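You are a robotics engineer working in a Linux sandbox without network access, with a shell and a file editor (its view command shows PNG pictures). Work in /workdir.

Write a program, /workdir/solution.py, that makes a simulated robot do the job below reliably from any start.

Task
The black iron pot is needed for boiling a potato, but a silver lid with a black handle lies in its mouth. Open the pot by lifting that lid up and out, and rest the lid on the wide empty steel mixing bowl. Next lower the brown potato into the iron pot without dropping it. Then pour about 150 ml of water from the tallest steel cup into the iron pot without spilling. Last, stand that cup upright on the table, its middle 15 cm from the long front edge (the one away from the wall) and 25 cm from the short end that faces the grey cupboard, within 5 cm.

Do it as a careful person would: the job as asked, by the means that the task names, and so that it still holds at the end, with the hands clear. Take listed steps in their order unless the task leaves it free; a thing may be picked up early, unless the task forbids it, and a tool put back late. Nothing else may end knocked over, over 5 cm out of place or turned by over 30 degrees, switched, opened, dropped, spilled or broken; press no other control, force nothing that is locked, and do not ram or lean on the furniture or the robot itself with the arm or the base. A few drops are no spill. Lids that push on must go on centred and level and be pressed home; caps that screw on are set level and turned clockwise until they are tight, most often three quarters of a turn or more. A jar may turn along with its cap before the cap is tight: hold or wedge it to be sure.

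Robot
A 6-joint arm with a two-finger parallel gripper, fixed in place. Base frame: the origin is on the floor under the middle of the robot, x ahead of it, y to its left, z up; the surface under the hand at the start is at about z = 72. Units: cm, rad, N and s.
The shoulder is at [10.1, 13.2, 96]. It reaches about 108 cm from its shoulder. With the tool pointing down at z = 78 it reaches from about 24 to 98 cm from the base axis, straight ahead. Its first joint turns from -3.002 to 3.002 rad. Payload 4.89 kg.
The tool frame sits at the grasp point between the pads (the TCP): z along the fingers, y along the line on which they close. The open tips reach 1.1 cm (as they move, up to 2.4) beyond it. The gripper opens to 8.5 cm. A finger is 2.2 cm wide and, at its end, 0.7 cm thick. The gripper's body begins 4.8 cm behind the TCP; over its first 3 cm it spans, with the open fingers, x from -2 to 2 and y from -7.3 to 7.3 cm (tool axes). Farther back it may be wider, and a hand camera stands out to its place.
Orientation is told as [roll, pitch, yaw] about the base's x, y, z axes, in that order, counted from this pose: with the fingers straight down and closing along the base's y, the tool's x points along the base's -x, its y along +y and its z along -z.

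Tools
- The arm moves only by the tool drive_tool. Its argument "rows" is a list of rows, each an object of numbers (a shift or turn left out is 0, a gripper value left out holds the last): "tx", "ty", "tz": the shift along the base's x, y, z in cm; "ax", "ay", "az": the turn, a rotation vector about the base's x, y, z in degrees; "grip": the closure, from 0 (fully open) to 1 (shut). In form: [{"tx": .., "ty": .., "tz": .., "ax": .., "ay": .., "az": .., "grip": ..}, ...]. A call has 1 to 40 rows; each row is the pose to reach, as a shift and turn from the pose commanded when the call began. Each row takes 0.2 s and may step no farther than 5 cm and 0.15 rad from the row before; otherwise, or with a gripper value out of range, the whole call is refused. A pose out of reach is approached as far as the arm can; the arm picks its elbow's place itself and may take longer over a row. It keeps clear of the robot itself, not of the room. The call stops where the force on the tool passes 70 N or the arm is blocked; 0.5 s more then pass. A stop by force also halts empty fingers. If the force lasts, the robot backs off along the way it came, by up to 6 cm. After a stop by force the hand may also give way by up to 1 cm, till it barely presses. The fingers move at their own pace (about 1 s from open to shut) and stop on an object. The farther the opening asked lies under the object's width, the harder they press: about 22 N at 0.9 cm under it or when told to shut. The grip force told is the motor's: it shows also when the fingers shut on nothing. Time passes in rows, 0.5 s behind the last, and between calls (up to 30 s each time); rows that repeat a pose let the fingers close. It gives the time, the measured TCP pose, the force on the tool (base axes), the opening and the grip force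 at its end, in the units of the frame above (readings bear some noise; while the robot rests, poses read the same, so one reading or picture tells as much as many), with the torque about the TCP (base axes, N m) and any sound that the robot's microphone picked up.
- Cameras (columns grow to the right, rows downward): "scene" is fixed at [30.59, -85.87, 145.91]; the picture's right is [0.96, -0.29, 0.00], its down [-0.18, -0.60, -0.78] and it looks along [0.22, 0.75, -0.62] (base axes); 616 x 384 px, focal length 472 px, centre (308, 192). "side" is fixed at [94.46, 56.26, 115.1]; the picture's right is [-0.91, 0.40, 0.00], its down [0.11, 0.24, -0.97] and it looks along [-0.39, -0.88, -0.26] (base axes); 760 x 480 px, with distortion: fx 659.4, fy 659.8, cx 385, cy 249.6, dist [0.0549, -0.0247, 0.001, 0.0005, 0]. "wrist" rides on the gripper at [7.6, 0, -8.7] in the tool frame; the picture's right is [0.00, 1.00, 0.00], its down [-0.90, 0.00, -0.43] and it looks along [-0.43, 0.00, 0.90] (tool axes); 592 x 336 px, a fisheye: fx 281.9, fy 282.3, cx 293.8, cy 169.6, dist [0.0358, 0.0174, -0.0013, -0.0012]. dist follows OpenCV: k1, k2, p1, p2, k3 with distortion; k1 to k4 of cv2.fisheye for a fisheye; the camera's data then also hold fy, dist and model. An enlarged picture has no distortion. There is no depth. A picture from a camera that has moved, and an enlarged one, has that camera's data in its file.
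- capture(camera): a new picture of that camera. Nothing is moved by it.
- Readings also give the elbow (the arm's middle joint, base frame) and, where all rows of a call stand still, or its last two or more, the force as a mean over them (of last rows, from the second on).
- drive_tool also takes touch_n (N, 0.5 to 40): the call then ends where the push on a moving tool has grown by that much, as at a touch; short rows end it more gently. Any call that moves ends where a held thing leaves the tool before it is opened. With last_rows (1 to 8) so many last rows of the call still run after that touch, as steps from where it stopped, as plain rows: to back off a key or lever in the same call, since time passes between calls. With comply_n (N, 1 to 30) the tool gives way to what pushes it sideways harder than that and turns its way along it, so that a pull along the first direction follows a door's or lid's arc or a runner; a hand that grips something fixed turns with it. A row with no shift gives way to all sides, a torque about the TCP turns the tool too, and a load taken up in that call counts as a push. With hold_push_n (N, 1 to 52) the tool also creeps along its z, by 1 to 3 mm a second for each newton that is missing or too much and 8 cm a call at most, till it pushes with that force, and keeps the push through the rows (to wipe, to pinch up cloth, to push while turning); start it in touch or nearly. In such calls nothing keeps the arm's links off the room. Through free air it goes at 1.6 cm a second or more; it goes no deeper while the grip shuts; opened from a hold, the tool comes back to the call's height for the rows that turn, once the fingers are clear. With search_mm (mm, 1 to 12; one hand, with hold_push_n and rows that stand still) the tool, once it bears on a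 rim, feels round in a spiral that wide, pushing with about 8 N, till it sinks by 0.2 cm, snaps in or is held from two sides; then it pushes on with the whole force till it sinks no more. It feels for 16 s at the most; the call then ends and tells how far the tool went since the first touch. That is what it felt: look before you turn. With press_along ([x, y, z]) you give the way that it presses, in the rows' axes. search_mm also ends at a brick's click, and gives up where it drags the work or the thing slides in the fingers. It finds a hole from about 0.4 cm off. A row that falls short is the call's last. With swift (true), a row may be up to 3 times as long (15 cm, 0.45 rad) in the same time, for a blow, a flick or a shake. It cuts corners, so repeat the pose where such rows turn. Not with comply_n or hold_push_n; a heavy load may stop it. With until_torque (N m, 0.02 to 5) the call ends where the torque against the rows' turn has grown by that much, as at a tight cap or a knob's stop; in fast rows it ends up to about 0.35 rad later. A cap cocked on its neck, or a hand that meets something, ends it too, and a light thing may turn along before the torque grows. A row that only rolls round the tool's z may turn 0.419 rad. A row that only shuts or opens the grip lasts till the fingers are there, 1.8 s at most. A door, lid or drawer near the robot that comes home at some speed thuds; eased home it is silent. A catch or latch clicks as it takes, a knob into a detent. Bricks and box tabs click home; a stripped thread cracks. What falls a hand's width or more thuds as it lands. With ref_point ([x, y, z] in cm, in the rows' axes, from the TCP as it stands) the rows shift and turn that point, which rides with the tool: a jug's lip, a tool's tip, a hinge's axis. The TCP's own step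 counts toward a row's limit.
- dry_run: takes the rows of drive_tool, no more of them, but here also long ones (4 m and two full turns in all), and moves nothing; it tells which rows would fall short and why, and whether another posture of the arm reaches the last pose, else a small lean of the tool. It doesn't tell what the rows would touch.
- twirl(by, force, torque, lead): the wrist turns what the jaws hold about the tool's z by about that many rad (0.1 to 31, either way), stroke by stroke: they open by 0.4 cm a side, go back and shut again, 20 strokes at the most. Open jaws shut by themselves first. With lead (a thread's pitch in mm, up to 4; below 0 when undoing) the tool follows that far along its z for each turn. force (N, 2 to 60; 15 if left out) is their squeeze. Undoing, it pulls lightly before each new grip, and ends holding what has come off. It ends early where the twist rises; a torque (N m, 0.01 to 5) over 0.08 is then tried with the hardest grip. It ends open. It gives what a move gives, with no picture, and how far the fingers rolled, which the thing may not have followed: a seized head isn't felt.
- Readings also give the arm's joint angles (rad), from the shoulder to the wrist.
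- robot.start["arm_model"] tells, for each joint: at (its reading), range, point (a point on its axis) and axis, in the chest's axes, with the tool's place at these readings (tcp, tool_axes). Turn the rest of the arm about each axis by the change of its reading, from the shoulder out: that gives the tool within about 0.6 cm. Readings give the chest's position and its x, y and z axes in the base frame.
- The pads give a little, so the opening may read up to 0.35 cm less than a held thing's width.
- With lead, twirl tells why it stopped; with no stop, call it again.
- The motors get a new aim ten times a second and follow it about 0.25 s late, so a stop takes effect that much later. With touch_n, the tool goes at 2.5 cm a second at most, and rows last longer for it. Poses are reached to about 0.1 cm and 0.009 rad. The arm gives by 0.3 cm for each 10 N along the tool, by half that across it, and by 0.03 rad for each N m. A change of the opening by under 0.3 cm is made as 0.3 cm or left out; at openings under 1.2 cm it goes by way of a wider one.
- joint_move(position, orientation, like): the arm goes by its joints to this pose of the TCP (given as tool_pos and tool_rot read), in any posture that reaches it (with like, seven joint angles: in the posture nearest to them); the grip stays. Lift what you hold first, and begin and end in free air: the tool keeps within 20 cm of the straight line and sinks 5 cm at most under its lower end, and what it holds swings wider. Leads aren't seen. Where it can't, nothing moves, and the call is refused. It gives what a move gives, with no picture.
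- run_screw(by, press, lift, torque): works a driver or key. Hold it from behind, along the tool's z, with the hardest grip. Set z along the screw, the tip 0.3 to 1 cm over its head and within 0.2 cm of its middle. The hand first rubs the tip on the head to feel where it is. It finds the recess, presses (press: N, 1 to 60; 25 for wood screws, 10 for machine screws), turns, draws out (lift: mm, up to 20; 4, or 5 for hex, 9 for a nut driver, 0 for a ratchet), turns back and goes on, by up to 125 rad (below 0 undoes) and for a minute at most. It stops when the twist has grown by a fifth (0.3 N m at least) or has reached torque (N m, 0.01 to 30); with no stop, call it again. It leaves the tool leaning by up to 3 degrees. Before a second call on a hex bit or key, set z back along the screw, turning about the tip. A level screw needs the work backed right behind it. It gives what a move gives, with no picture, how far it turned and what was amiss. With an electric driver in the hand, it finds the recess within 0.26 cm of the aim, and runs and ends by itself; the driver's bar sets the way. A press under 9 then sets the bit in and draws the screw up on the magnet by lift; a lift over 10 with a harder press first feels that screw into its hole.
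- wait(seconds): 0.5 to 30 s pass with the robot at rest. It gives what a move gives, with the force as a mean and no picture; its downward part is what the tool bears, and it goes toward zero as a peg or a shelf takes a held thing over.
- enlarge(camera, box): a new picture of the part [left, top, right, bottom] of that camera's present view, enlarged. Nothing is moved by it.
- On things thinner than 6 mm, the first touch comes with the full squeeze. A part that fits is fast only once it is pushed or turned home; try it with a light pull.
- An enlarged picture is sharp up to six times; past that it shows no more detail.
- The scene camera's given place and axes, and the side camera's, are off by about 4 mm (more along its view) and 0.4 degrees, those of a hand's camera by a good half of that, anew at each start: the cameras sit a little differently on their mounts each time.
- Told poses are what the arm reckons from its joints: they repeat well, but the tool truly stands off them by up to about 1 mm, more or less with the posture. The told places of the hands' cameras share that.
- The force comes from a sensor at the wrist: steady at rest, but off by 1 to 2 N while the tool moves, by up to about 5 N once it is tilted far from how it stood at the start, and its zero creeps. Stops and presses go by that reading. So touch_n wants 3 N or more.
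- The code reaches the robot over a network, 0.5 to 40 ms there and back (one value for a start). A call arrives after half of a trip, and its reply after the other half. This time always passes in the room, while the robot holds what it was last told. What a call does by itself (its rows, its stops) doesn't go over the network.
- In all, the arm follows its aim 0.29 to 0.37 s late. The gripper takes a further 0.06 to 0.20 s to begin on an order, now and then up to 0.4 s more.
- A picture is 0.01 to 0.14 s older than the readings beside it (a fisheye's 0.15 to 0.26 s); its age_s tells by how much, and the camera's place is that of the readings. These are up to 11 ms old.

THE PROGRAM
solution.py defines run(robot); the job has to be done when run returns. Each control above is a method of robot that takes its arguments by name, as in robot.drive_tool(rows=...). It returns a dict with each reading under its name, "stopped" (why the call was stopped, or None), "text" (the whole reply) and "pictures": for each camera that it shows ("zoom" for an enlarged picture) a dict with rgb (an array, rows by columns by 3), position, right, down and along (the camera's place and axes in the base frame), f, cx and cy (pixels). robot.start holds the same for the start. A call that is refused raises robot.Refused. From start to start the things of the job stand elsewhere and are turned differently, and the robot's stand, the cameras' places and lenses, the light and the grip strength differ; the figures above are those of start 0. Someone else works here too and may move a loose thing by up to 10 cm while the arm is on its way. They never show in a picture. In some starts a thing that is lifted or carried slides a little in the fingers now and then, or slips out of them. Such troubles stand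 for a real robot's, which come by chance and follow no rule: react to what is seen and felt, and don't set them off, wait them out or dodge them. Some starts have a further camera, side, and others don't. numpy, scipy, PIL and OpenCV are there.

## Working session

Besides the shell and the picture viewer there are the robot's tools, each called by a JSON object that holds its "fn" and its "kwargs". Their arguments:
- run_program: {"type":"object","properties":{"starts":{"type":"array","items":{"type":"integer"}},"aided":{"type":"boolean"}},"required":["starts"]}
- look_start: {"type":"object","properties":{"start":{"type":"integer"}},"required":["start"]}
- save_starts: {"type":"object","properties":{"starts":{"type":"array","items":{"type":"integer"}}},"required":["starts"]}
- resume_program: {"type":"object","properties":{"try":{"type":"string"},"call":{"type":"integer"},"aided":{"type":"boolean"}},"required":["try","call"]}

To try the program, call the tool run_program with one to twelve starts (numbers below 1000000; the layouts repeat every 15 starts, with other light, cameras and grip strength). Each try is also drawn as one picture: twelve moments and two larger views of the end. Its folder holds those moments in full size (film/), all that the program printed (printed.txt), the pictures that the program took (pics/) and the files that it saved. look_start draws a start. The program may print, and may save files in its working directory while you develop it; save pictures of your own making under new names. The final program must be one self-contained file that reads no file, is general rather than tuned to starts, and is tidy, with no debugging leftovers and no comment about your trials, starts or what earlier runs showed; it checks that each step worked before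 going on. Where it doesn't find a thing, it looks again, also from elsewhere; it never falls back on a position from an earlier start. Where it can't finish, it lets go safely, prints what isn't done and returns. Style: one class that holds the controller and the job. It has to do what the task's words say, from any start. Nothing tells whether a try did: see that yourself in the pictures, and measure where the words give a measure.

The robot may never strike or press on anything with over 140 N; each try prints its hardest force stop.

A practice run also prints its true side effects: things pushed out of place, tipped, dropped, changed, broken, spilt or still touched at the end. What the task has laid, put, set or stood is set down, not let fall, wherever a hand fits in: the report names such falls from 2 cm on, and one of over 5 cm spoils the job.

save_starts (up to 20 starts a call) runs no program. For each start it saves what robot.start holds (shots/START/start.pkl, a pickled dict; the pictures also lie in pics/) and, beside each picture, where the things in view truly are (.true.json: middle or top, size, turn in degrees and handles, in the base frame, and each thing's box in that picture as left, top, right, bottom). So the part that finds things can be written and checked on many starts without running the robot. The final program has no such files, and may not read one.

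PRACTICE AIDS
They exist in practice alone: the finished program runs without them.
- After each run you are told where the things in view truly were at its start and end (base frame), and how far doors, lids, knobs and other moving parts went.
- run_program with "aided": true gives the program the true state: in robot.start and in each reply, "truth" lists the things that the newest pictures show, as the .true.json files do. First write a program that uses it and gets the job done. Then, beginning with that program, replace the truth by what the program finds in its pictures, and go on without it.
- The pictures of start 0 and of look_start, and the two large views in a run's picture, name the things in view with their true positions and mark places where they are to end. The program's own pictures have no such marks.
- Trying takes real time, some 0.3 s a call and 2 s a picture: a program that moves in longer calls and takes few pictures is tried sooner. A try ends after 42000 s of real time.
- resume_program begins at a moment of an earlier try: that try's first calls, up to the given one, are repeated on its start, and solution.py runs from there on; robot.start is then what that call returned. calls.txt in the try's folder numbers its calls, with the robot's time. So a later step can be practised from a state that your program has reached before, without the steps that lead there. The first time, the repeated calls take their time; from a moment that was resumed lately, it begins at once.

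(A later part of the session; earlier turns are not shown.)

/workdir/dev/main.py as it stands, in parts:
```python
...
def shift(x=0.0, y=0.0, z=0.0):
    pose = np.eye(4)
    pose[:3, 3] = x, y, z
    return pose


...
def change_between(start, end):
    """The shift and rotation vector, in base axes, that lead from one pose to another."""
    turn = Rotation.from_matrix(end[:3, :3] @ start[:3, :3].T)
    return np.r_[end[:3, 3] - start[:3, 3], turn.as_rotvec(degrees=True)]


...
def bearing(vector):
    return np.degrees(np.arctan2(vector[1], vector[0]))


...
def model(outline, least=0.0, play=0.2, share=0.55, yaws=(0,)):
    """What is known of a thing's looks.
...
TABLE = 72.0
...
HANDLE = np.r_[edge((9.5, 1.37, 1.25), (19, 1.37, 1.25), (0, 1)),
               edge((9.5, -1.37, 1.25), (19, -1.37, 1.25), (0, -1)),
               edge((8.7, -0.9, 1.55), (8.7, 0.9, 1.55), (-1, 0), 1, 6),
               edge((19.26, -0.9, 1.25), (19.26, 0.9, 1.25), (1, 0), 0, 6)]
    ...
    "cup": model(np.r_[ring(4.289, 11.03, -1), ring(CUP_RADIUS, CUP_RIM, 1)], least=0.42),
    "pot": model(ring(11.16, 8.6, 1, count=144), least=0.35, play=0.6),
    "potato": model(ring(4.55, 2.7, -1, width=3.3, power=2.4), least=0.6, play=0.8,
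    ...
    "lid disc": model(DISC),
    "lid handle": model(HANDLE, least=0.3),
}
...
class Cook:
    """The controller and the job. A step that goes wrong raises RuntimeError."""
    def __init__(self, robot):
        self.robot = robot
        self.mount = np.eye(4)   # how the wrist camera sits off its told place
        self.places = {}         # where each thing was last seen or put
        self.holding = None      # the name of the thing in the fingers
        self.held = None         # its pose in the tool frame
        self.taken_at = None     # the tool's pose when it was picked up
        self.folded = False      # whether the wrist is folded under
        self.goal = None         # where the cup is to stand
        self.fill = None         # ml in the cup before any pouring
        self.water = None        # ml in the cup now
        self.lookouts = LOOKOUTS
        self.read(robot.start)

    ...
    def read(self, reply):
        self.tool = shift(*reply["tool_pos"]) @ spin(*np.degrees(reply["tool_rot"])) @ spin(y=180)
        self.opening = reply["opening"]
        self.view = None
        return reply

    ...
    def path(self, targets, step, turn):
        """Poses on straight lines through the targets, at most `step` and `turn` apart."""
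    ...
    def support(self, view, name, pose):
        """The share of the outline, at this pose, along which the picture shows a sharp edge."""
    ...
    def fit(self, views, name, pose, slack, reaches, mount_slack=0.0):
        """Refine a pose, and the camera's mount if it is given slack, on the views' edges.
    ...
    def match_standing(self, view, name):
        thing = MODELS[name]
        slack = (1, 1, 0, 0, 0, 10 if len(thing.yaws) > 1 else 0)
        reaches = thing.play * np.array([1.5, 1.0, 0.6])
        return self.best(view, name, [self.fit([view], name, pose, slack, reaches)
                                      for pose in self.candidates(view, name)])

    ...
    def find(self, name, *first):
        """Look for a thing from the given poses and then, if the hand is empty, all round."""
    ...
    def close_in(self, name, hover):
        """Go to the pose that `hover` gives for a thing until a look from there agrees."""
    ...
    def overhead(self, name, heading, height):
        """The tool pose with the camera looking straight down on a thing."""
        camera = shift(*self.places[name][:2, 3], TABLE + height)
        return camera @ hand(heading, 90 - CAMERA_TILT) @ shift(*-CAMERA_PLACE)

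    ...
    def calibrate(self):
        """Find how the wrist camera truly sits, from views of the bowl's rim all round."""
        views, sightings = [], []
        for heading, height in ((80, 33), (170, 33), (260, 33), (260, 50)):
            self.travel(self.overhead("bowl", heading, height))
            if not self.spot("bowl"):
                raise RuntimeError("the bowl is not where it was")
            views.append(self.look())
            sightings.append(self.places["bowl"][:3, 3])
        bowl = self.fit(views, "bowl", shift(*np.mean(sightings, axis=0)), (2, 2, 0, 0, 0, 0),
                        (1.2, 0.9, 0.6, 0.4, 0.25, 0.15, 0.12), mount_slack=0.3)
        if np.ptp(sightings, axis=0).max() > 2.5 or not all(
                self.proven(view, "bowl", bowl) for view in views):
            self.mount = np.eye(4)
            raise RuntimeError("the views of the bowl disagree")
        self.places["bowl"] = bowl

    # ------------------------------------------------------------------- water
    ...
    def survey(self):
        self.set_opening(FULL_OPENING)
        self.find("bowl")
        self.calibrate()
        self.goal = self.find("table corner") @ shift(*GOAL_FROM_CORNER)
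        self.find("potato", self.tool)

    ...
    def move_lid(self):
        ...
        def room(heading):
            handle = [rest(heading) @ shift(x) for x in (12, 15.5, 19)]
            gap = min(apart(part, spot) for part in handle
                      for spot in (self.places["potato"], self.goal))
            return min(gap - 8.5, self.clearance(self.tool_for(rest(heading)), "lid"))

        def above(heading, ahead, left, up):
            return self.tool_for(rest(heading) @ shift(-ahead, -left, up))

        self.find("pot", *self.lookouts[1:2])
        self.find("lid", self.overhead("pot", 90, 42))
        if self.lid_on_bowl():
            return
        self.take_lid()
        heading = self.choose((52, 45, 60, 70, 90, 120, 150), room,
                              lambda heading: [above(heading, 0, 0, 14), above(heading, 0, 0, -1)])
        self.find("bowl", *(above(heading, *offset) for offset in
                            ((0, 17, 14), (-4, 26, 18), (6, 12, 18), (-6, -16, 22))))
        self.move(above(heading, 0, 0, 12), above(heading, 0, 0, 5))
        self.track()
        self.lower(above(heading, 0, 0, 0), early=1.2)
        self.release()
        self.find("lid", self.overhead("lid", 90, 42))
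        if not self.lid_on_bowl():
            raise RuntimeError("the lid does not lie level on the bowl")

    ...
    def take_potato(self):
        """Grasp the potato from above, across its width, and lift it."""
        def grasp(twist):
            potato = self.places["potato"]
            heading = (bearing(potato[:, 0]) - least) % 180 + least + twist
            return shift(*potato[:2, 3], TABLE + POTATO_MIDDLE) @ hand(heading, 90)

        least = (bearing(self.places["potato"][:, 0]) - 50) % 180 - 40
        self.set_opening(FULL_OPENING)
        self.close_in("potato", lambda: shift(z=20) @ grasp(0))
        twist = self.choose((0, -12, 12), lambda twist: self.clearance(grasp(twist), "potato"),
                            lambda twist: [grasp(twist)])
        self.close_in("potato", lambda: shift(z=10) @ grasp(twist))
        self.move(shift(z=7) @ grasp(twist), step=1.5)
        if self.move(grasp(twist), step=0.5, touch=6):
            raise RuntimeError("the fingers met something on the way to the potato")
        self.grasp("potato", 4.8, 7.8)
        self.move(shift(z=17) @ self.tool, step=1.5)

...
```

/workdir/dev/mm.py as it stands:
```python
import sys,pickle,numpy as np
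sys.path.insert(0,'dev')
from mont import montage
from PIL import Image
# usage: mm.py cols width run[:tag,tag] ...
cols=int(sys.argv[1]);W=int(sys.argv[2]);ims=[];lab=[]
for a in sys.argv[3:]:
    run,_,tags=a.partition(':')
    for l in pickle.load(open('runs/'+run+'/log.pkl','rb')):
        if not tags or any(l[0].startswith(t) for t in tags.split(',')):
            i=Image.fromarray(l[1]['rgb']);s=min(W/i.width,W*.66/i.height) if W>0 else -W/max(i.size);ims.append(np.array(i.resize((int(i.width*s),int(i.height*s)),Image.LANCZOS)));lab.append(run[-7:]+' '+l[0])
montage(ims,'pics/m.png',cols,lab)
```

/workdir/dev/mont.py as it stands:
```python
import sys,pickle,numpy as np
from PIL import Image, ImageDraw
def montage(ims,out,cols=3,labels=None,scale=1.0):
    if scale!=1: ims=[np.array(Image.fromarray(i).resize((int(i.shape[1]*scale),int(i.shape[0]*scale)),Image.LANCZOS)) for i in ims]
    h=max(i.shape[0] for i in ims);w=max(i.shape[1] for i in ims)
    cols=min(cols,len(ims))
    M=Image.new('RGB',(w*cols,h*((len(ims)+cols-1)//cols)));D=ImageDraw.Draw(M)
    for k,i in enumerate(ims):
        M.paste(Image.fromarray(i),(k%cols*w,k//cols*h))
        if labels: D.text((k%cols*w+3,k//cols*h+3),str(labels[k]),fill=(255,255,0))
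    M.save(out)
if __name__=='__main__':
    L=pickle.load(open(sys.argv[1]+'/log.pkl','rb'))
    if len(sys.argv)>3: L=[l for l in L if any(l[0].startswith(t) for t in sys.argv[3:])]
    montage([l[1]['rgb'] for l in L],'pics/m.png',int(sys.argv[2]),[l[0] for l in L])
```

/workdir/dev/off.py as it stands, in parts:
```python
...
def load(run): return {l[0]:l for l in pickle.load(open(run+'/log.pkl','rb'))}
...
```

```bash
cd /workdir; python3 - <<'EOF'
s=open('dev/main.py').read()
s=s.replace('''        self.find("pot", *self.lookouts[1:2])
        self.find("lid", self.overhead("pot", 90, 42))
''','''        self.find("pot")
        self.close_in("pot", lambda: self.overhead("pot", 90, 42))
        self.find("lid", self.tool)
''')
s=s.replace('model(HANDLE, least=0.3)','model(HANDLE, least=0.38)').replace('count=144), least=0.35','count=144), least=0.38')
s=s.replace('''            heading = (bearing(potato[:, 0]) - least) % 180 + least + twist
''','''            heading = (bearing(potato[:, 0]) - middle + 90) % 180 + middle - 90 + twist
''').replace('''        least = (bearing(self.places["potato"][:, 0]) - 50) % 180 - 40
''','''        middle = (bearing(self.places["potato"][:, 0]) - 50) % 180 + 50
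''')
open('dev/main.py','w').write(s)
EOF
cat > dev/tail.py <<'EOF'


# ---- development wrapper
import pickle, traceback
KEY = {'small cooker lid': 'lid', 'steel mixing bowl': 'bowl', 'potato': 'potato', 'black iron pot': 'pot', 'steel water cup': 'cup'}
np.set_printoptions(precision=2, suppress=True, linewidth=170)
def brief(p): return f"{p[:3,3]} h{bearing(p[:,0]):.0f} t{np.degrees(np.arccos(np.clip(p[2,2],-1,1))):.1f}"
class Proxy:
    def __init__(s, robot, dev): s.r = robot; s.dev = dev; s.start = robot.start; s.Refused = robot.Refused; s.n = 0; s.t = 0; s.last = None
    def __getattr__(s, name):
        def call(**kw):
            s.n += 1; r = getattr(s.r, name)(**kw); s.t = r.get('time_s', s.t); s.last = r
            if r.get('stopped') or 'sound' in r.get('text', ''): s.dev.say(name, 'STOP', r.get('stopped'), r.get('sound'), r.get('tool_pos'), r.get('contact_force'))
            if name == 'dry_run' and 'would fall short' in r: s.dev.say('dry', r['text'][:150].replace('\n', ' '))
            return r
        return call
class Dev(Cook):
    def __init__(s, robot):
        s.out = open('log.txt', 'w'); s.log = []; s.K = {}; Cook.__init__(s, Proxy(robot, s))
    def say(s, *a): print(f'#{s.robot.n} t{s.robot.t}', *a, file=s.out, flush=True)
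    def view_of(s, pic):
        for t in s.robot.last.get('truth') or []:
            if t['name'] in KEY: s.K[KEY[t['name']]] = t
        s.log.append((f'{len(s.log):02d}', pic, s.tool[:3, 3].copy(), s.tool[:3, :3].copy(), dict(s.K), dict(mount=s.mount, holding=s.holding, held=s.held, places=dict(s.places)), s.opening))
        return Cook.view_of(s, pic)
    def proven(s, view, name, pose):
        k = s.K.get(name)
        s.say(f'  pic{len(s.log)-1}', name, f'{s.support(view, name, pose):.2f}', brief(pose), (k['centre'], k['yaw'], k['tilt']) if k else '')
        return Cook.proven(s, view, name, pose)
    def track(s):
        h = s.held; Cook.track(s); s.say('  track', s.holding, change_between(h, s.held), 'open', s.opening)
    def choose(s, options, room, way):
        o = Cook.choose(s, options, room, way); s.say('  chose', o, f'room {room(o):.2f} first {room(options[0]):.2f}'); return o
    def water_in_cup(s):
        w = Cook.water_in_cup(s); s.say(f'  WATER {w:.0f} pic{len(s.log)-1}'); return w
    def grasp(s, *a):
        try: Cook.grasp(s, *a)
        finally: s.say('  grasp', a[0], s.opening, s.robot.last['finger_force'], s.robot.last['contact_force'])
    def let_go(s):
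        s.say('TROUBLE', traceback.format_exc()[-700:]); Cook.let_go(s)
    def attempt(s, step):
        s.say('STEP', step.__name__); return Cook.attempt(s, step)
    def pour(s, *a):
        s.say('POUR', a); pickle.dump({k: v for k, v in s.__dict__.items() if k not in ('robot', 'out', 'log', 'view')}, open(f'state{s.robot.n}.pkl', 'wb'))
        if POURING: Cook.pour(s, *a)
def run(robot):
    d = Dev(robot)
    try: d.run()
    finally: pickle.dump(d.log, open('log.pkl', 'wb'))
EOF
cat > dev/build.sh <<'EOF'
#!/bin/bash
# usage: build.sh [extra python lines / files]
cd /workdir; cat dev/main.py dev/tail.py > solution.py
for a in "$@"; do if [ -f "$a" ]; then cat "$a"; else echo "$a"; fi; done >> solution.py
python3 -c "import ast;ast.parse(open('solution.py').read())"
EOF
chmod +x dev/build.sh; dev/build.sh 'POURING=False'; wc -l dev/main.py; python3 -m pyflakes dev/main.py 2>&1 | head
```

```text
860 dev/main.py
python3.13: No module named pyflakes
```

{"fn": "run_program", "kwargs": {"starts": [0,5], "aided": true}}

```text
start 0: the program ran to its end; ended at 45 s after 40 calls; force stops 0; side effects: none; picture: runs/012_start0/film.png
truly, at the start (base frame, cm): small cooker lid middle [65.8, -11.1, 80.4], turned -90.0 degrees; steel mixing bowl middle [63.4, -29.7, 75.1], turned -2.0 degrees; potato middle [41.7, -38.3, 74.6], turned 91.0 degrees; black iron pot middle [65.8, -6.5, 76.4], turned -90.0 degrees; steel water cup middle [86.0, -31.0, 77.6], turned -90.0 degrees; cooking table top [58.5, 13.4, 72.0], turned -90.0 degrees; soya chunk middle [61.3, 9.1, 72.9], turned -148.0 degrees; open soya chunk packet middle [63.5, 10.4, 73.4]; soya chunk middle [63.9, 9.6, 72.8], turned 108.0 degrees; soya chunk middle [59.7, 9.9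, 72.7], turned -88.0 degrees; soya chunk middle [65.7, 9.8, 72.9], turned 11.0 degrees; soya chunk middle [61.9, 11.8, 72.8], turned -171.0 degrees; soya chunk middle [63.9, 11.7, 72.7], turned 52.0 degrees; blue jar lid middle [64.8, 26.1, 83.8], turned -90.0 degrees; soya chunk middle [68.8, 10.5, 73.0], turned -77.0 degrees; soya chunk middle [67.1, 11.5, 72.8], turned -47.0 degrees
truly, at the end (base frame, cm): small cooker lid middle [65.8, -11.1, 80.4], turned -90.0 degrees; steel mixing bowl middle [63.4, -29.7, 75.1], turned -2.0 degrees; potato middle [41.7, -38.3, 74.6], turned 91.0 degrees; black iron pot middle [65.8, -6.5, 76.4], turned -90.0 degrees; steel water cup middle [86.0, -31.0, 77.6], turned -90.0 degrees; cooking table top [58.5, 13.4, 72.0], turned -90.0 degrees; gas lighter middle [75.0, -38.7, 72.9], turned -90.0 degrees; steel teaspoon middle [62.8, -49.4, 72.2], turned -165.0 degrees; lighter plunger middle [75.0, -50.8, 72.9], slid to -0.0 (shut 0.0, open 1.2); scrubbing brush middle [61.0, -56.0, 73.7], turned -10.0 degrees; small oil cup middle [87.0, -42.0, 75.1], turned -90.0 degrees; bowl of soapy water middle [86.0, -18.0, 74.3], turned -90.0 degrees; steel rice cup middle [86.0, -53.0, 74.6], turned -90.0 degrees
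truly, parts that move: lighter plunger slides from 0 (shut) to 12 (open) mm: -0 at the start, -0 to -0 on the way, -0 at the end
Trouble: the bowl is not where it was.
Trouble: the bowl is not where it was.
Trouble: the bowl is not where it was.
Trouble: the bowl is not where it was.
Not done: finding the things, resting the lid on the bowl, lowering the potato into the pot, pouring the water, standing the cup on its spot.

start 5: the program ran to its end; ended at 184 s after 133 calls; force stops 0; side effects: none; picture: runs/012_start5/film.png
truly, at the start (base frame, cm): small cooker lid middle [65.8, -11.1, 80.4], turned -90.0 degrees; steel mixing bowl middle [51.1, -35.8, 75.1], turned -177.0 degrees; potato middle [28.3, -30.3, 74.6], turned -139.0 degrees; black iron pot middle [65.8, -6.5, 76.4], turned -90.0 degrees; steel water cup middle [86.0, -31.0, 77.6], turned -90.0 degrees; cooking table top [58.5, 13.4, 72.0], turned -90.0 degrees; soya chunk middle [61.3, 9.1, 72.9], turned -148.0 degrees; open soya chunk packet middle [63.5, 10.4, 73.4]; soya chunk middle [63.9, 9.6, 72.8], turned 108.0 degrees; soya chunk middle [61.9, 11.8, 72.8], turned -171.0 degrees; soya chunk middle [65.7, 9.8, 72.9], turned 11.0 degrees; soya chunk middle [63.9, 11.7, 72.7], turned 52.0 degrees; soya chunk middle [67.1, 11.5, 72.8], turned -47.0 degrees; soya chunk middle [68.8, 10.5, 73.0], turned -77.0 degrees
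truly, at the end (base frame, cm): small cooker lid middle [47.8, -40.0, 80.4], turned -128.0 degrees; steel mixing bowl middle [51.1, -35.8, 75.1], turned -177.0 degrees; potato middle [65.3, -7.3, 75.0], turned 147.0 degrees; black iron pot middle [65.8, -6.5, 76.4], turned -90.0 degrees; steel water cup middle [36.0, -36.0, 77.6], turned -139.0 degrees; steel teaspoon middle [62.8, -49.4, 72.2], turned -165.0 degrees
truly, parts that move: lighter plunger slides from 0 (shut) to 12 (open) mm: -0 at the start, -0 to -0 on the way, -0 at the end; socket switch turns from -10 (shut) to 10 (open) degrees: 10 at the start, 10 to 10 on the way, 10 at the end
Poured about 0 ml of the cup's 233 ml.
The job is done.
```

```bash
cd /workdir; cat runs/012_start0/log.txt | cut -c1-200 | head -40; echo; cat runs/012_start5/log.txt | cut -c1-220; python3 dev/mm.py 5 380 012_start0:00,01,02 012_start5
```

```text
#0 t0 STEP survey
#5 t5.0   pic0 bowl 0.71 [ 63.07 -30.18  72.  ] h0 t0.0 ([63.4, -29.7, 75.1], -2.0, 0)
#8 t10.3   pic1 bowl 0.38 [ 62.95 -30.12  72.  ] h0 t0.0 ([63.4, -29.7, 75.1], -2.0, 0)
#8 t10.3 TROUBLE Traceback (most recent call last):
  File "solution.py", line 838, in attempt
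    step()
    ~~~~^^
  File "solution.py", line 661, in survey
    self.calibrate()
    ~~~~~~~~~~~~~~^^
  File "solution.py", line 599, in calibrate
    raise RuntimeError("the bowl is not where it was")
RuntimeError: the bowl is not where it was

#15 t16.8   pic2 bowl 0.62 [ 62.81 -29.54  72.  ] h0 t0.0 ([63.4, -29.7, 75.1], -2.0, 0)
#18 t20.4   pic3 bowl 0.40 [ 62.91 -29.62  72.  ] h0 t0.0 ([63.4, -29.7, 75.1], -2.0, 0)
#18 t20.4 TROUBLE Traceback (most recent call last):
  File "solution.py", line 838, in attempt
    step()
    ~~~~^^
  File "solution.py", line 661, in survey
    self.calibrate()
    ~~~~~~~~~~~~~~^^
  File "solution.py", line 599, in calibrate
    raise RuntimeError("the bowl is not where it was")
RuntimeError: the bowl is not where it was

#25 t26.1   pic4 bowl 0.66 [ 63.02 -30.03  72.  ] h0 t0.0 ([63.4, -29.7, 75.1], -2.0, 0)
#28 t29.2   pic5 bowl 0.40 [ 62.93 -29.64  72.  ] h0 t0.0 ([63.4, -29.7, 75.1], -2.0, 0)
#28 t29.2 TROUBLE Traceback (most recent call last):
  File "solution.py", line 838, in attempt
    step()
    ~~~~^^
  File "solution.py", line 661, in survey
    self.calibrate()
    ~~~~~~~~~~~~~~^^
  File "solution.py", line 599, in calibrate
    raise RuntimeError("the bowl is not where it was")
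RuntimeError: the bowl is not where it was


#0 t0 STEP survey
#5 t4.0   pic0 bowl 0.90 [ 50.73 -35.89  72.  ] h0 t0.0 ([51.1, -35.8, 75.1], -177.0, 0)
#8 t9.4   pic1 bowl 0.90 [ 50.97 -35.58  72.  ] h0 t0.0 ([51.1, -35.8, 75.1], -177.0, 0)
#11 t14.7   pic2 bowl 0.89 [ 50.85 -35.83  72.  ] h0 t0.0 ([51.1, -35.8, 75.1], -177.0, 0)
#14 t20.1   pic3 bowl 0.89 [ 51.1  -35.97  72.  ] h0 t0.0 ([51.1, -35.8, 75.1], -177.0, 0)
#17 t23.0   pic4 bowl 0.89 [ 51.13 -36.    72.  ] h0 t0.0 ([51.1, -35.8, 75.1], -177.0, 0)
#17 t23.0   pic4 bowl 0.93 [ 51.04 -35.77  72.  ] h0 t0.0 ([51.1, -35.8, 75.1], -177.0, 0)
#17 t23.0   pic4 bowl 0.92 [ 51.04 -35.77  72.  ] h0 t0.0 ([51.1, -35.8, 75.1], -177.0, 0)
#17 t23.0   pic4 bowl 0.90 [ 51.04 -35.77  72.  ] h0 t0.0 ([51.1, -35.8, 75.1], -177.0, 0)
#17 t23.0   pic4 bowl 0.89 [ 51.04 -35.77  72.  ] h0 t0.0 ([51.1, -35.8, 75.1], -177.0, 0)
#21 t27.4   pic5 table corner 0.82 [ 22.92 -60.98  72.  ] h-0 t0.0 
#21 t27.4   pic5 potato 0.89 [ 28.09 -30.43  72.  ] h34 t0.0 ([28.3, -30.3, 74.6], -139.0, 0)
#21 t27.4 STEP move_lid
#24 t31.4   pic6 pot 0.38 [65.88 -6.37 72.  ] h0 t0.0 ([65.8, -6.5, 76.4], -90.0, 0)
#27 t35.7   pic7 pot 0.65 [65.76 -6.48 72.  ] h0 t0.0 ([65.8, -6.5, 76.4], -90.0, 0)
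#27 t35.7   pic7 lid 0.81 [65.74 -7.23 76.21] h-90 t25.3 ([65.8, -11.1, 80.4], -90.0, 25)
#27 t35.7   pic7 lid handle 0.86 [65.74 -7.23 76.21] h-90 t25.3 
#28 t35.7   chose 24 room 1.84 first 1.84
#32 t40.6   pic8 lid 0.73 [65.77 -7.23 76.15] h-90 t25.0 ([65.8, -11.1, 80.4], -90.0, 25)
#32 t40.6   pic8 lid handle 0.83 [65.77 -7.23 76.15] h-90 t25.0 
#34 t46.2   grasp lid 2.81 39.9 [-1.6, -1.5, 1.7]
#38 t52.5   pic9 lid 0.72 [65.96 -7.18 92.05] h-91 t0.5 ([65.9, -12.6, 94.2], -90.0, 0)
#38 t52.5   track lid [ 0.04  0.05  0.04 -0.36  0.29 -0.02] open 2.81
#39 t52.5   chose 52 room 2.38 first 2.38
#43 t58.5   pic10 bowl 0.82 [ 51.   -35.77  72.  ] h0 t0.0 ([51.1, -35.8, 75.1], -177.0, 0)
#46 t63.1   pic11 lid 0.86 [ 50.97 -35.83  83.13] h-128 t0.2 ([47.7, -40.1, 85.3], -127.0, 1)
#46 t63.1   track lid [0.01 0.   0.   0.19 0.01 0.01] open 2.81
#48 t67.1 drive_tool STOP stopped in row 10: the force on the tool changed by as much as was asked; the commanded pose now lies on the row's line, as far along as the tool got None [42.63, -46.56, 79.9] [-2.4, -2.6, 1.0]
#54 t74.1   pic12 lid 0.81 [ 50.98 -35.78  78.22] h-128 t1.7 ([47.8, -40.0, 80.4], -128.0, 0)
#54 t74.1   pic12 lid handle 0.44 [ 50.98 -35.78  78.22] h-128 t1.7 
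#54 t74.1 STEP load_potato
#58 t79.1   pic13 potato 0.89 [ 28.09 -30.44  72.  ] h35 t0.0 ([28.3, -30.3, 74.6], -139.0, 0)
#62 t84.6   pic14 potato 0.92 [ 28.15 -30.39  72.  ] h34 t0.0 ([28.3, -30.3, 74.6], -139.0, 0)
#63 t84.6   chose 0 room 9.15 first 9.15
#66 t87.5   pic15 potato 0.88 [ 28.19 -30.38  72.  ] h33 t0.0 ([28.3, -30.3, 74.6], -139.0, 0)
#69 t95.0   grasp potato 6.6 39.4 [-0.1, 0.9, 4.1]
#74 t104.8   pic16 pot 0.54 [65.76 -6.49 72.  ] h0 t0.0 ([65.8, -6.5, 76.4], -90.0, 0)
#77 t111.6 drive_tool STOP stopped in row 14: the force on the tool changed by as much as was asked; the commanded pose now lies on the row's line, as far along as the tool got None [65.04, -7.38, 75.07] [0.2, 0.0, 0.0]
#83 t117.6   pic17 potato 0.91 [65.05 -7.28 72.  ] h141 t0.0 ([65.3, -7.3, 75.0], 147.0, 0)
#83 t117.6   pic17 pot 0.70 [65.71 -6.49 72.  ] h0 t0.0 ([65.8, -6.5, 76.4], -90.0, 0)
#83 t117.6 STEP add_water
#90 t127.9   pic18 cup 0.64 [ 85.92 -31.    72.  ] h0 t0.0 ([86.0, -31.0, 77.6], -90.0, 0)
#91 t127.9   chose -21.201415294468028 room 4.47 first 4.47
#94 t131.3   pic19 cup 0.91 [ 85.93 -31.03  72.  ] h0 t0.0 ([86.0, -31.0, 77.6], -90.0, 0)
#98 t135.1   pic20 cup 0.60 [ 85.93 -31.05  72.  ] h0 t0.0 ([86.0, -31.0, 77.6], -90.0, 0)
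#101 t141.8   grasp cup 7.57 39.0 [-1.8, -0.4, 2.4]
#103 t142.8   pic21 cup 0.76 [ 85.92 -31.03  72.01] h-21 t0.3 ([86.0, -31.0, 77.6], -90.0, 0)
#103 t142.8   track cup [ 0.   -0.02 -0.02  0.1  -0.12  0.21] open 7.57
#103 t142.8   WATER 233 pic21
#108 t151.0   pic22 pot 0.76 [65.87 -6.32 72.  ] h0 t0.0 ([65.8, -6.5, 76.4], -90.0, 0)
#111 t156.2   pic23 cup 0.92 [64.95 -7.33 82.07] h20 t0.4 ([65.0, -7.3, 87.7], -49.0, 0)
#111 t156.2   track cup [-0.03 -0.    0.01  0.06 -0.04  0.24] open 7.57
#111 t156.2 POUR (np.float64(233.2896994407016), np.float64(83.28969944070161))
#111 t156.2   pic23 cup 0.92 [64.95 -7.32 82.07] h20 t0.5 ([65.0, -7.3, 87.7], -49.0, 0)
#111 t156.2   track cup [-0.   -0.01 -0.   -0.05 -0.01  0.06] open 7.57
#114 t158.5   WATER 230 pic24
#114 t158.5   pic24 cup 0.92 [64.97 -7.35 82.18] h20 t0.2 ([65.0, -7.3, 87.8], -49.0, 1)
#114 t158.5   track cup [ 0.   -0.04 -0.01 -0.03  0.11  0.13] open 7.57
#114 t158.5 POUR (np.float64(229.97501872746435), np.float64(73.28969944070161))
#114 t158.5   pic24 cup 0.93 [64.98 -7.33 82.18] h20 t0.2 ([65.0, -7.3, 87.8], -49.0, 1)
#114 t158.5   track cup [ 0.   -0.01  0.01 -0.05  0.01  0.1 ] open 7.57
#117 t160.9   WATER 230 pic25
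#117 t160.9   pic25 cup 0.92 [64.98 -7.33 82.17] h20 t0.3 ([65.0, -7.3, 87.8], -49.0, 1)
#117 t160.9   track cup [-0.01 -0.    0.01  0.    0.08  0.01] open 7.57
#117 t160.9 POUR (np.float64(229.97501872746435), np.float64(63.28969944070161))
#117 t160.9   pic25 cup 0.92 [64.95 -7.34 82.18] h20 t0.2 ([65.0, -7.3, 87.8], -49.0, 1)
#117 t160.9   track cup [-0.01 -0.   -0.04 -0.08 -0.19  0.05] open 7.57
#120 t163.3   WATER 233 pic26
#120 t163.3 STEP stand_cup
#121 t163.3   chose (np.float64(-2.0), np.float64(0.0), -70) room 1.17 first -1.24
#124 t171.7   pic27 cup 0.93 [ 35.78 -36.01  86.  ] h-70 t0.9 ([36.0, -36.0, 91.6], -138.0, 1)
#124 t171.7   track cup [ 0.03  0.08 -0.01 -0.23 -0.12 -0.33] open 7.57
#127 t177.2 drive_tool STOP stopped in row 10: the force on the tool changed by as much as was asked; the commanded pose now lies on the row's line, as far along as the tool got None [35.76, -35.37, 78.85] [0.8, 1.0, -2.
#132 t182.8   pic28 cup 0.87 [ 35.95 -35.88  72.  ] h0 t0.0 ([36.0, -36.0, 77.6], -139.0, 0)
```

View /workdir/pics/m.png

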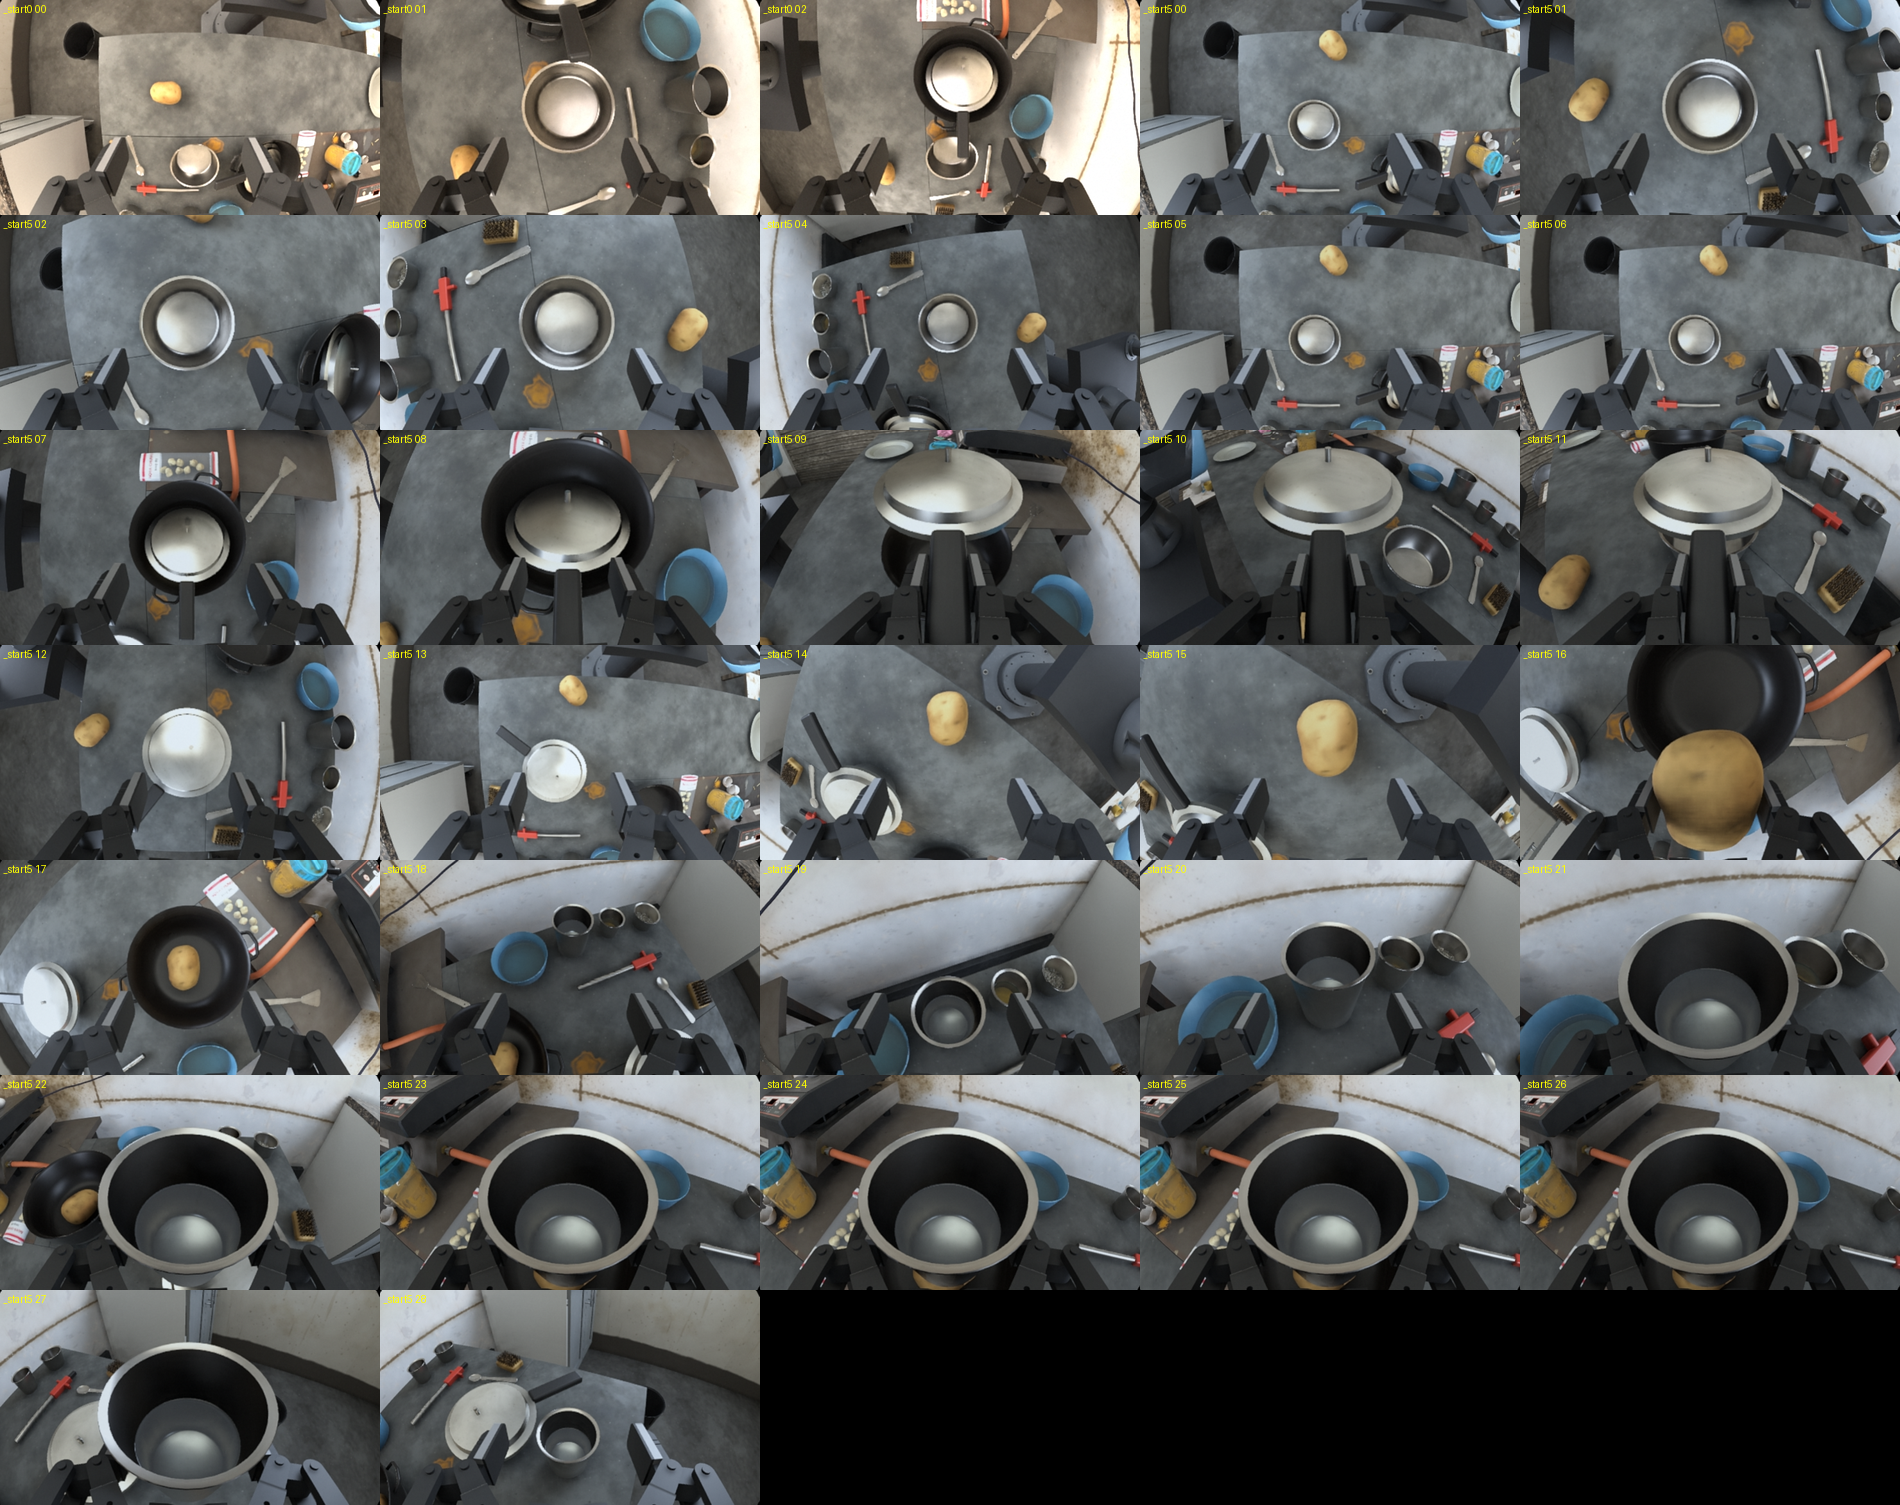

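```bash
cd /workdir; python3 - <<'EOF'
s=open('dev/main.py').read()
s=s.replace('''        slack = (1, 1, 0, 0, 0, 10 if len(thing.yaws) > 1 else 0)
''','''        slack = (1, 1, 0 if self.calibrated else 1, 0, 0, 10 if len(thing.yaws) > 1 else 0)
''')
s=s.replace('''        self.places = {}  ''','''        self.calibrated = False
        self.places = {}  ''')
s=s.replace('''            sightings.append(self.places["bowl"][:3, 3])
        bowl = self.fit(views, "bowl", shift(*np.mean(sightings, axis=0)), (2, 2, 0, 0, 0, 0),
                        (1.2, 0.9, 0.6, 0.4, 0.25, 0.15, 0.12), mount_slack=0.3)
''','''            sightings.append(self.places["bowl"][:2, 3])
        bowl = self.fit(views, "bowl", shift(*np.mean(sightings, axis=0), TABLE),
                        (2, 2, 0, 0, 0, 0), (1.2, 0.9, 0.6, 0.4, 0.25, 0.15, 0.12), mount_slack=0.3)
''')
s=s.replace('''        self.places["bowl"] = bowl
''','''        self.places["bowl"], self.calibrated = bowl, True
''')
s=s.replace('''        self.find("bowl")
        self.calibrate()
''','''        if not self.calibrated:
            self.find("bowl")
            self.calibrate()
''')
s=s.replace('self.find("lid", self.overhead("lid", 90, 42))','self.find("lid", self.overhead("lid", heading + 100, 42))')
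open('dev/main.py','w').write(s)
EOF
cat >> dev/tail.py <<'EOF'
def extra_shots(d, tag):
    for cam in ('scene', 'side'):
        if cam in d.robot.start['pictures'] or cam == 'scene':
            try: r = d.robot.capture(camera=cam); d.log.append((tag + cam, r['pictures'][cam], d.tool[:3, 3].copy(), d.tool[:3, :3].copy()))
            except Exception as e: pass
EOF
dev/build.sh 'POURING=True'
```

```text
(no output)
```

{"fn": "run_program", "kwargs": {"starts": [0,4], "aided": true}}

```text
start 0: the program ran to its end; ended at 215 s after 145 calls; force stops 0; side effects: none; picture: runs/013_start0/film.png
truly, at the start (base frame, cm): small cooker lid middle [65.8, -11.1, 80.4], turned -90.0 degrees; steel mixing bowl middle [63.4, -29.7, 75.1], turned -2.0 degrees; potato middle [41.7, -38.3, 74.6], turned 91.0 degrees; black iron pot middle [65.8, -6.5, 76.4], turned -90.0 degrees; steel water cup middle [86.0, -31.0, 77.6], turned -90.0 degrees; cooking table top [58.5, 13.4, 72.0], turned -90.0 degrees; soya chunk middle [61.3, 9.1, 72.9], turned -148.0 degrees; open soya chunk packet middle [63.5, 10.4, 73.4]; soya chunk middle [63.9, 9.6, 72.8], turned 108.0 degrees; soya chunk middle [59.7, 9.9, 72.7], turned -88.0 degrees; soya chunk middle [65.7, 9.8, 72.9], turned 11.0 degrees; soya chunk middle [61.9, 11.8, 72.8], turned -171.0 degrees; soya chunk middle [63.9, 11.7, 72.7], turned 52.0 degrees; blue jar lid middle [64.8, 26.1, 83.8], turned -90.0 degrees; soya chunk middle [68.8, 10.5, 73.0], turned -77.0 degrees; soya chunk middle [67.1, 11.5, 72.8], turned -47.0 degrees
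truly, at the end (base frame, cm): small cooker lid middle [59.8, -34.0, 80.4], turned -128.0 degrees; steel mixing bowl middle [63.4, -29.7, 75.1], turned -1.0 degrees; potato middle [65.2, -7.3, 75.0], turned 147.0 degrees; black iron pot middle [65.8, -6.5, 76.4], turned -90.0 degrees; steel water cup middle [38.0, -36.2, 77.6], turned -154.0 degrees; steel teaspoon middle [62.8, -49.4, 72.2], turned -165.0 degrees; scrubbing brush middle [61.0, -56.0, 73.7], turned -10.0 degrees
truly, parts that move: lighter plunger slides from 0 (shut) to 12 (open) mm: -0 at the start, -0 to -0 on the way, -0 at the end; socket switch turns from -10 (shut) to 10 (open) degrees: 10 at the start, 10 to 10 on the way, 10 at the end; power key slides from 0 (shut) to 2 (open) mm: -0 at the start, -0 to -0 on the way, -0 at the end
Poured about 151 ml of the cup's 247 ml.
The job is done.

start 4: the program ran to its end; ended at 217 s after 145 calls; force stops 0; side effects: none; picture: runs/013_start4/film.png
truly, at the start (base frame, cm): small cooker lid middle [65.8, -11.1, 80.4], turned -90.0 degrees; steel mixing bowl middle [57.3, -31.7, 75.1], turned 177.0 degrees; potato middle [26.4, -26.8, 74.6], turned 77.0 degrees; black iron pot middle [65.8, -6.5, 76.4], turned -90.0 degrees; steel water cup middle [86.0, -31.0, 77.6], turned -90.0 degrees; cooking table top [58.5, 13.4, 72.0], turned -90.0 degrees; steel teaspoon middle [62.8, -49.4, 72.2], turned -165.0 degrees
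truly, at the end (base frame, cm): small cooker lid middle [54.2, -36.0, 80.4], turned -128.0 degrees; steel mixing bowl middle [57.3, -31.7, 75.1], turned 178.0 degrees; potato middle [65.3, -7.5, 75.0], turned 147.0 degrees; black iron pot middle [65.8, -6.5, 76.4], turned -90.0 degrees; steel water cup middle [38.1, -36.0, 77.6], turned -154.0 degrees; cooking table top [58.5, 13.4, 72.0], turned -90.0 degrees; steel teaspoon middle [62.8, -49.4, 72.2], turned -165.0 degrees; scrubbing brush middle [61.0, -56.0, 73.7], turned -10.0 degrees
truly, parts that move: lighter plunger slides from 0 (shut) to 12 (open) mm: -0 at the start, -0 to -0 on the way, -0 at the end; socket switch turns from -10 (shut) to 10 (open) degrees: 10 at the start, 10 to 10 on the way, 10 at the end
Poured about 155 ml of the cup's 192 ml.
The job is done.
```

```bash
cd /workdir; for s in 0 4; do sed -n '/STEP add_water/,$p' runs/013_start$s/log.txt | cut -c1-200 | grep -v "pic.* cup 0"; done; python3 - <<'EOF'
import pickle,sys,numpy as np
sys.path.insert(0,'dev');from mont import montage
ims=[];lab=[]
for s in (0,4):
    L=pickle.load(open(f'runs/013_start{s}/log.pkl','rb'))
    for l in L[-7:-1]: ims.append((255*(l[1]['rgb']/255.)**.7).astype(np.uint8));lab.append(f'{s} {l[0]}')
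montage(ims,'pics/m.png',3,lab)
EOF
```

```text
#88 t121.4 STEP add_water
#96 t131.8   chose -21.254986119917852 room 1.04 first 1.04
#106 t145.8   grasp cup 7.56 22.0 [-2.9, -0.7, -1.3]
#108 t146.8   track cup [-0.07 -0.03  0.01  0.08 -0.51  0.23] open 7.56
#108 t146.8   WATER 247 pic22
#113 t155.0   pic23 pot 0.73 [65.74 -6.47 72.  ] h0 t0.0 ([65.8, -6.5, 76.4], -90.0, 0)
#116 t160.2   track cup [-0.01 -0.07 -0.02  0.08  0.23  0.32] open 7.56
#116 t160.2 POUR (np.float64(246.62331944184223), np.float64(96.62331944184223))
#121 t174.5   track cup [ 0.02 -0.02  0.06 -0.04  0.26  0.15] open 7.56
#124 t176.6   WATER 123 pic26
#124 t176.6   track cup [-0.01 -0.   -0.01 -0.06 -0.05  0.12] open 7.56
#124 t176.6 POUR (np.float64(123.19879223864305), np.float64(86.62331944184223))
#129 t190.7   track cup [ 0.04 -0.02  0.23  0.13  1.07  0.04] open 7.56
#132 t192.8   WATER 96 pic28
#132 t192.8   track cup [-0.01  0.01 -0.06  0.11 -0.3  -0.07] open 7.56
#132 t192.8 STEP stand_cup
#133 t192.8   chose (np.float64(0.0), np.float64(0.0), -85) room 9.44 first 9.44
#136 t202.4   track cup [ 0.05  0.13 -0.1  -0.37 -0.68 -0.62] open 7.56
#139 t207.9 drive_tool STOP stopped in row 10: the force on the tool changed by as much as was asked; the commanded pose now lies on the row's line, as far along as the tool got None [37.89, -35.45, 7
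#88 t120.9 STEP add_water
#96 t131.2   chose -21.186048078636603 room 3.74 first 3.74
#106 t145.2   grasp cup 7.56 21.2 [-3.3, -1.0, -4.9]
#108 t146.2   track cup [-0.02 -0.04 -0.06  0.03 -0.37 -0.06] open 7.56
#108 t146.2   WATER 192 pic22
#113 t154.4   pic23 pot 0.74 [65.77 -6.68 72.  ] h0 t0.0 ([65.8, -6.5, 76.4], -90.0, 0)
#116 t159.6   track cup [-0.    0.04  0.03  0.13  0.18  0.17] open 7.56
#116 t159.6 POUR (np.float64(192.39118000672528), np.float64(42.39118000672528))
#121 t175.0   track cup [ 0.5   0.01  0.93 -0.14  7.74 -0.38] open 7.52
#124 t177.5   WATER 108 pic26
#124 t177.5   track cup [ 0.06  0.04  0.13 -0.32  0.81 -0.3 ] open 7.52
#124 t177.5 POUR (np.float64(107.96182284702901), np.float64(32.39118000672528))
#129 t192.8   track cup [ 0.02  0.02  0.07 -0.22  0.33 -0.06] open 7.52
#132 t195.0   WATER 37 pic28
#132 t195.0   track cup [-0.02  0.01  0.03 -0.18  0.15  0.04] open 7.52
#132 t195.0 STEP stand_cup
#133 t195.0   chose (np.float64(0.0), np.float64(0.0), -85) room 3.95 first 3.95
#136 t204.4   track cup [-0.04  0.03 -0.19 -0.11 -1.1  -0.49] open 7.52
#139 t209.9 drive_tool STOP stopped in row 10: the force on the tool changed by as much as was asked; the commanded pose now lies on the row's line, as far along as the tool got None [38.04, -35.25, 7
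```

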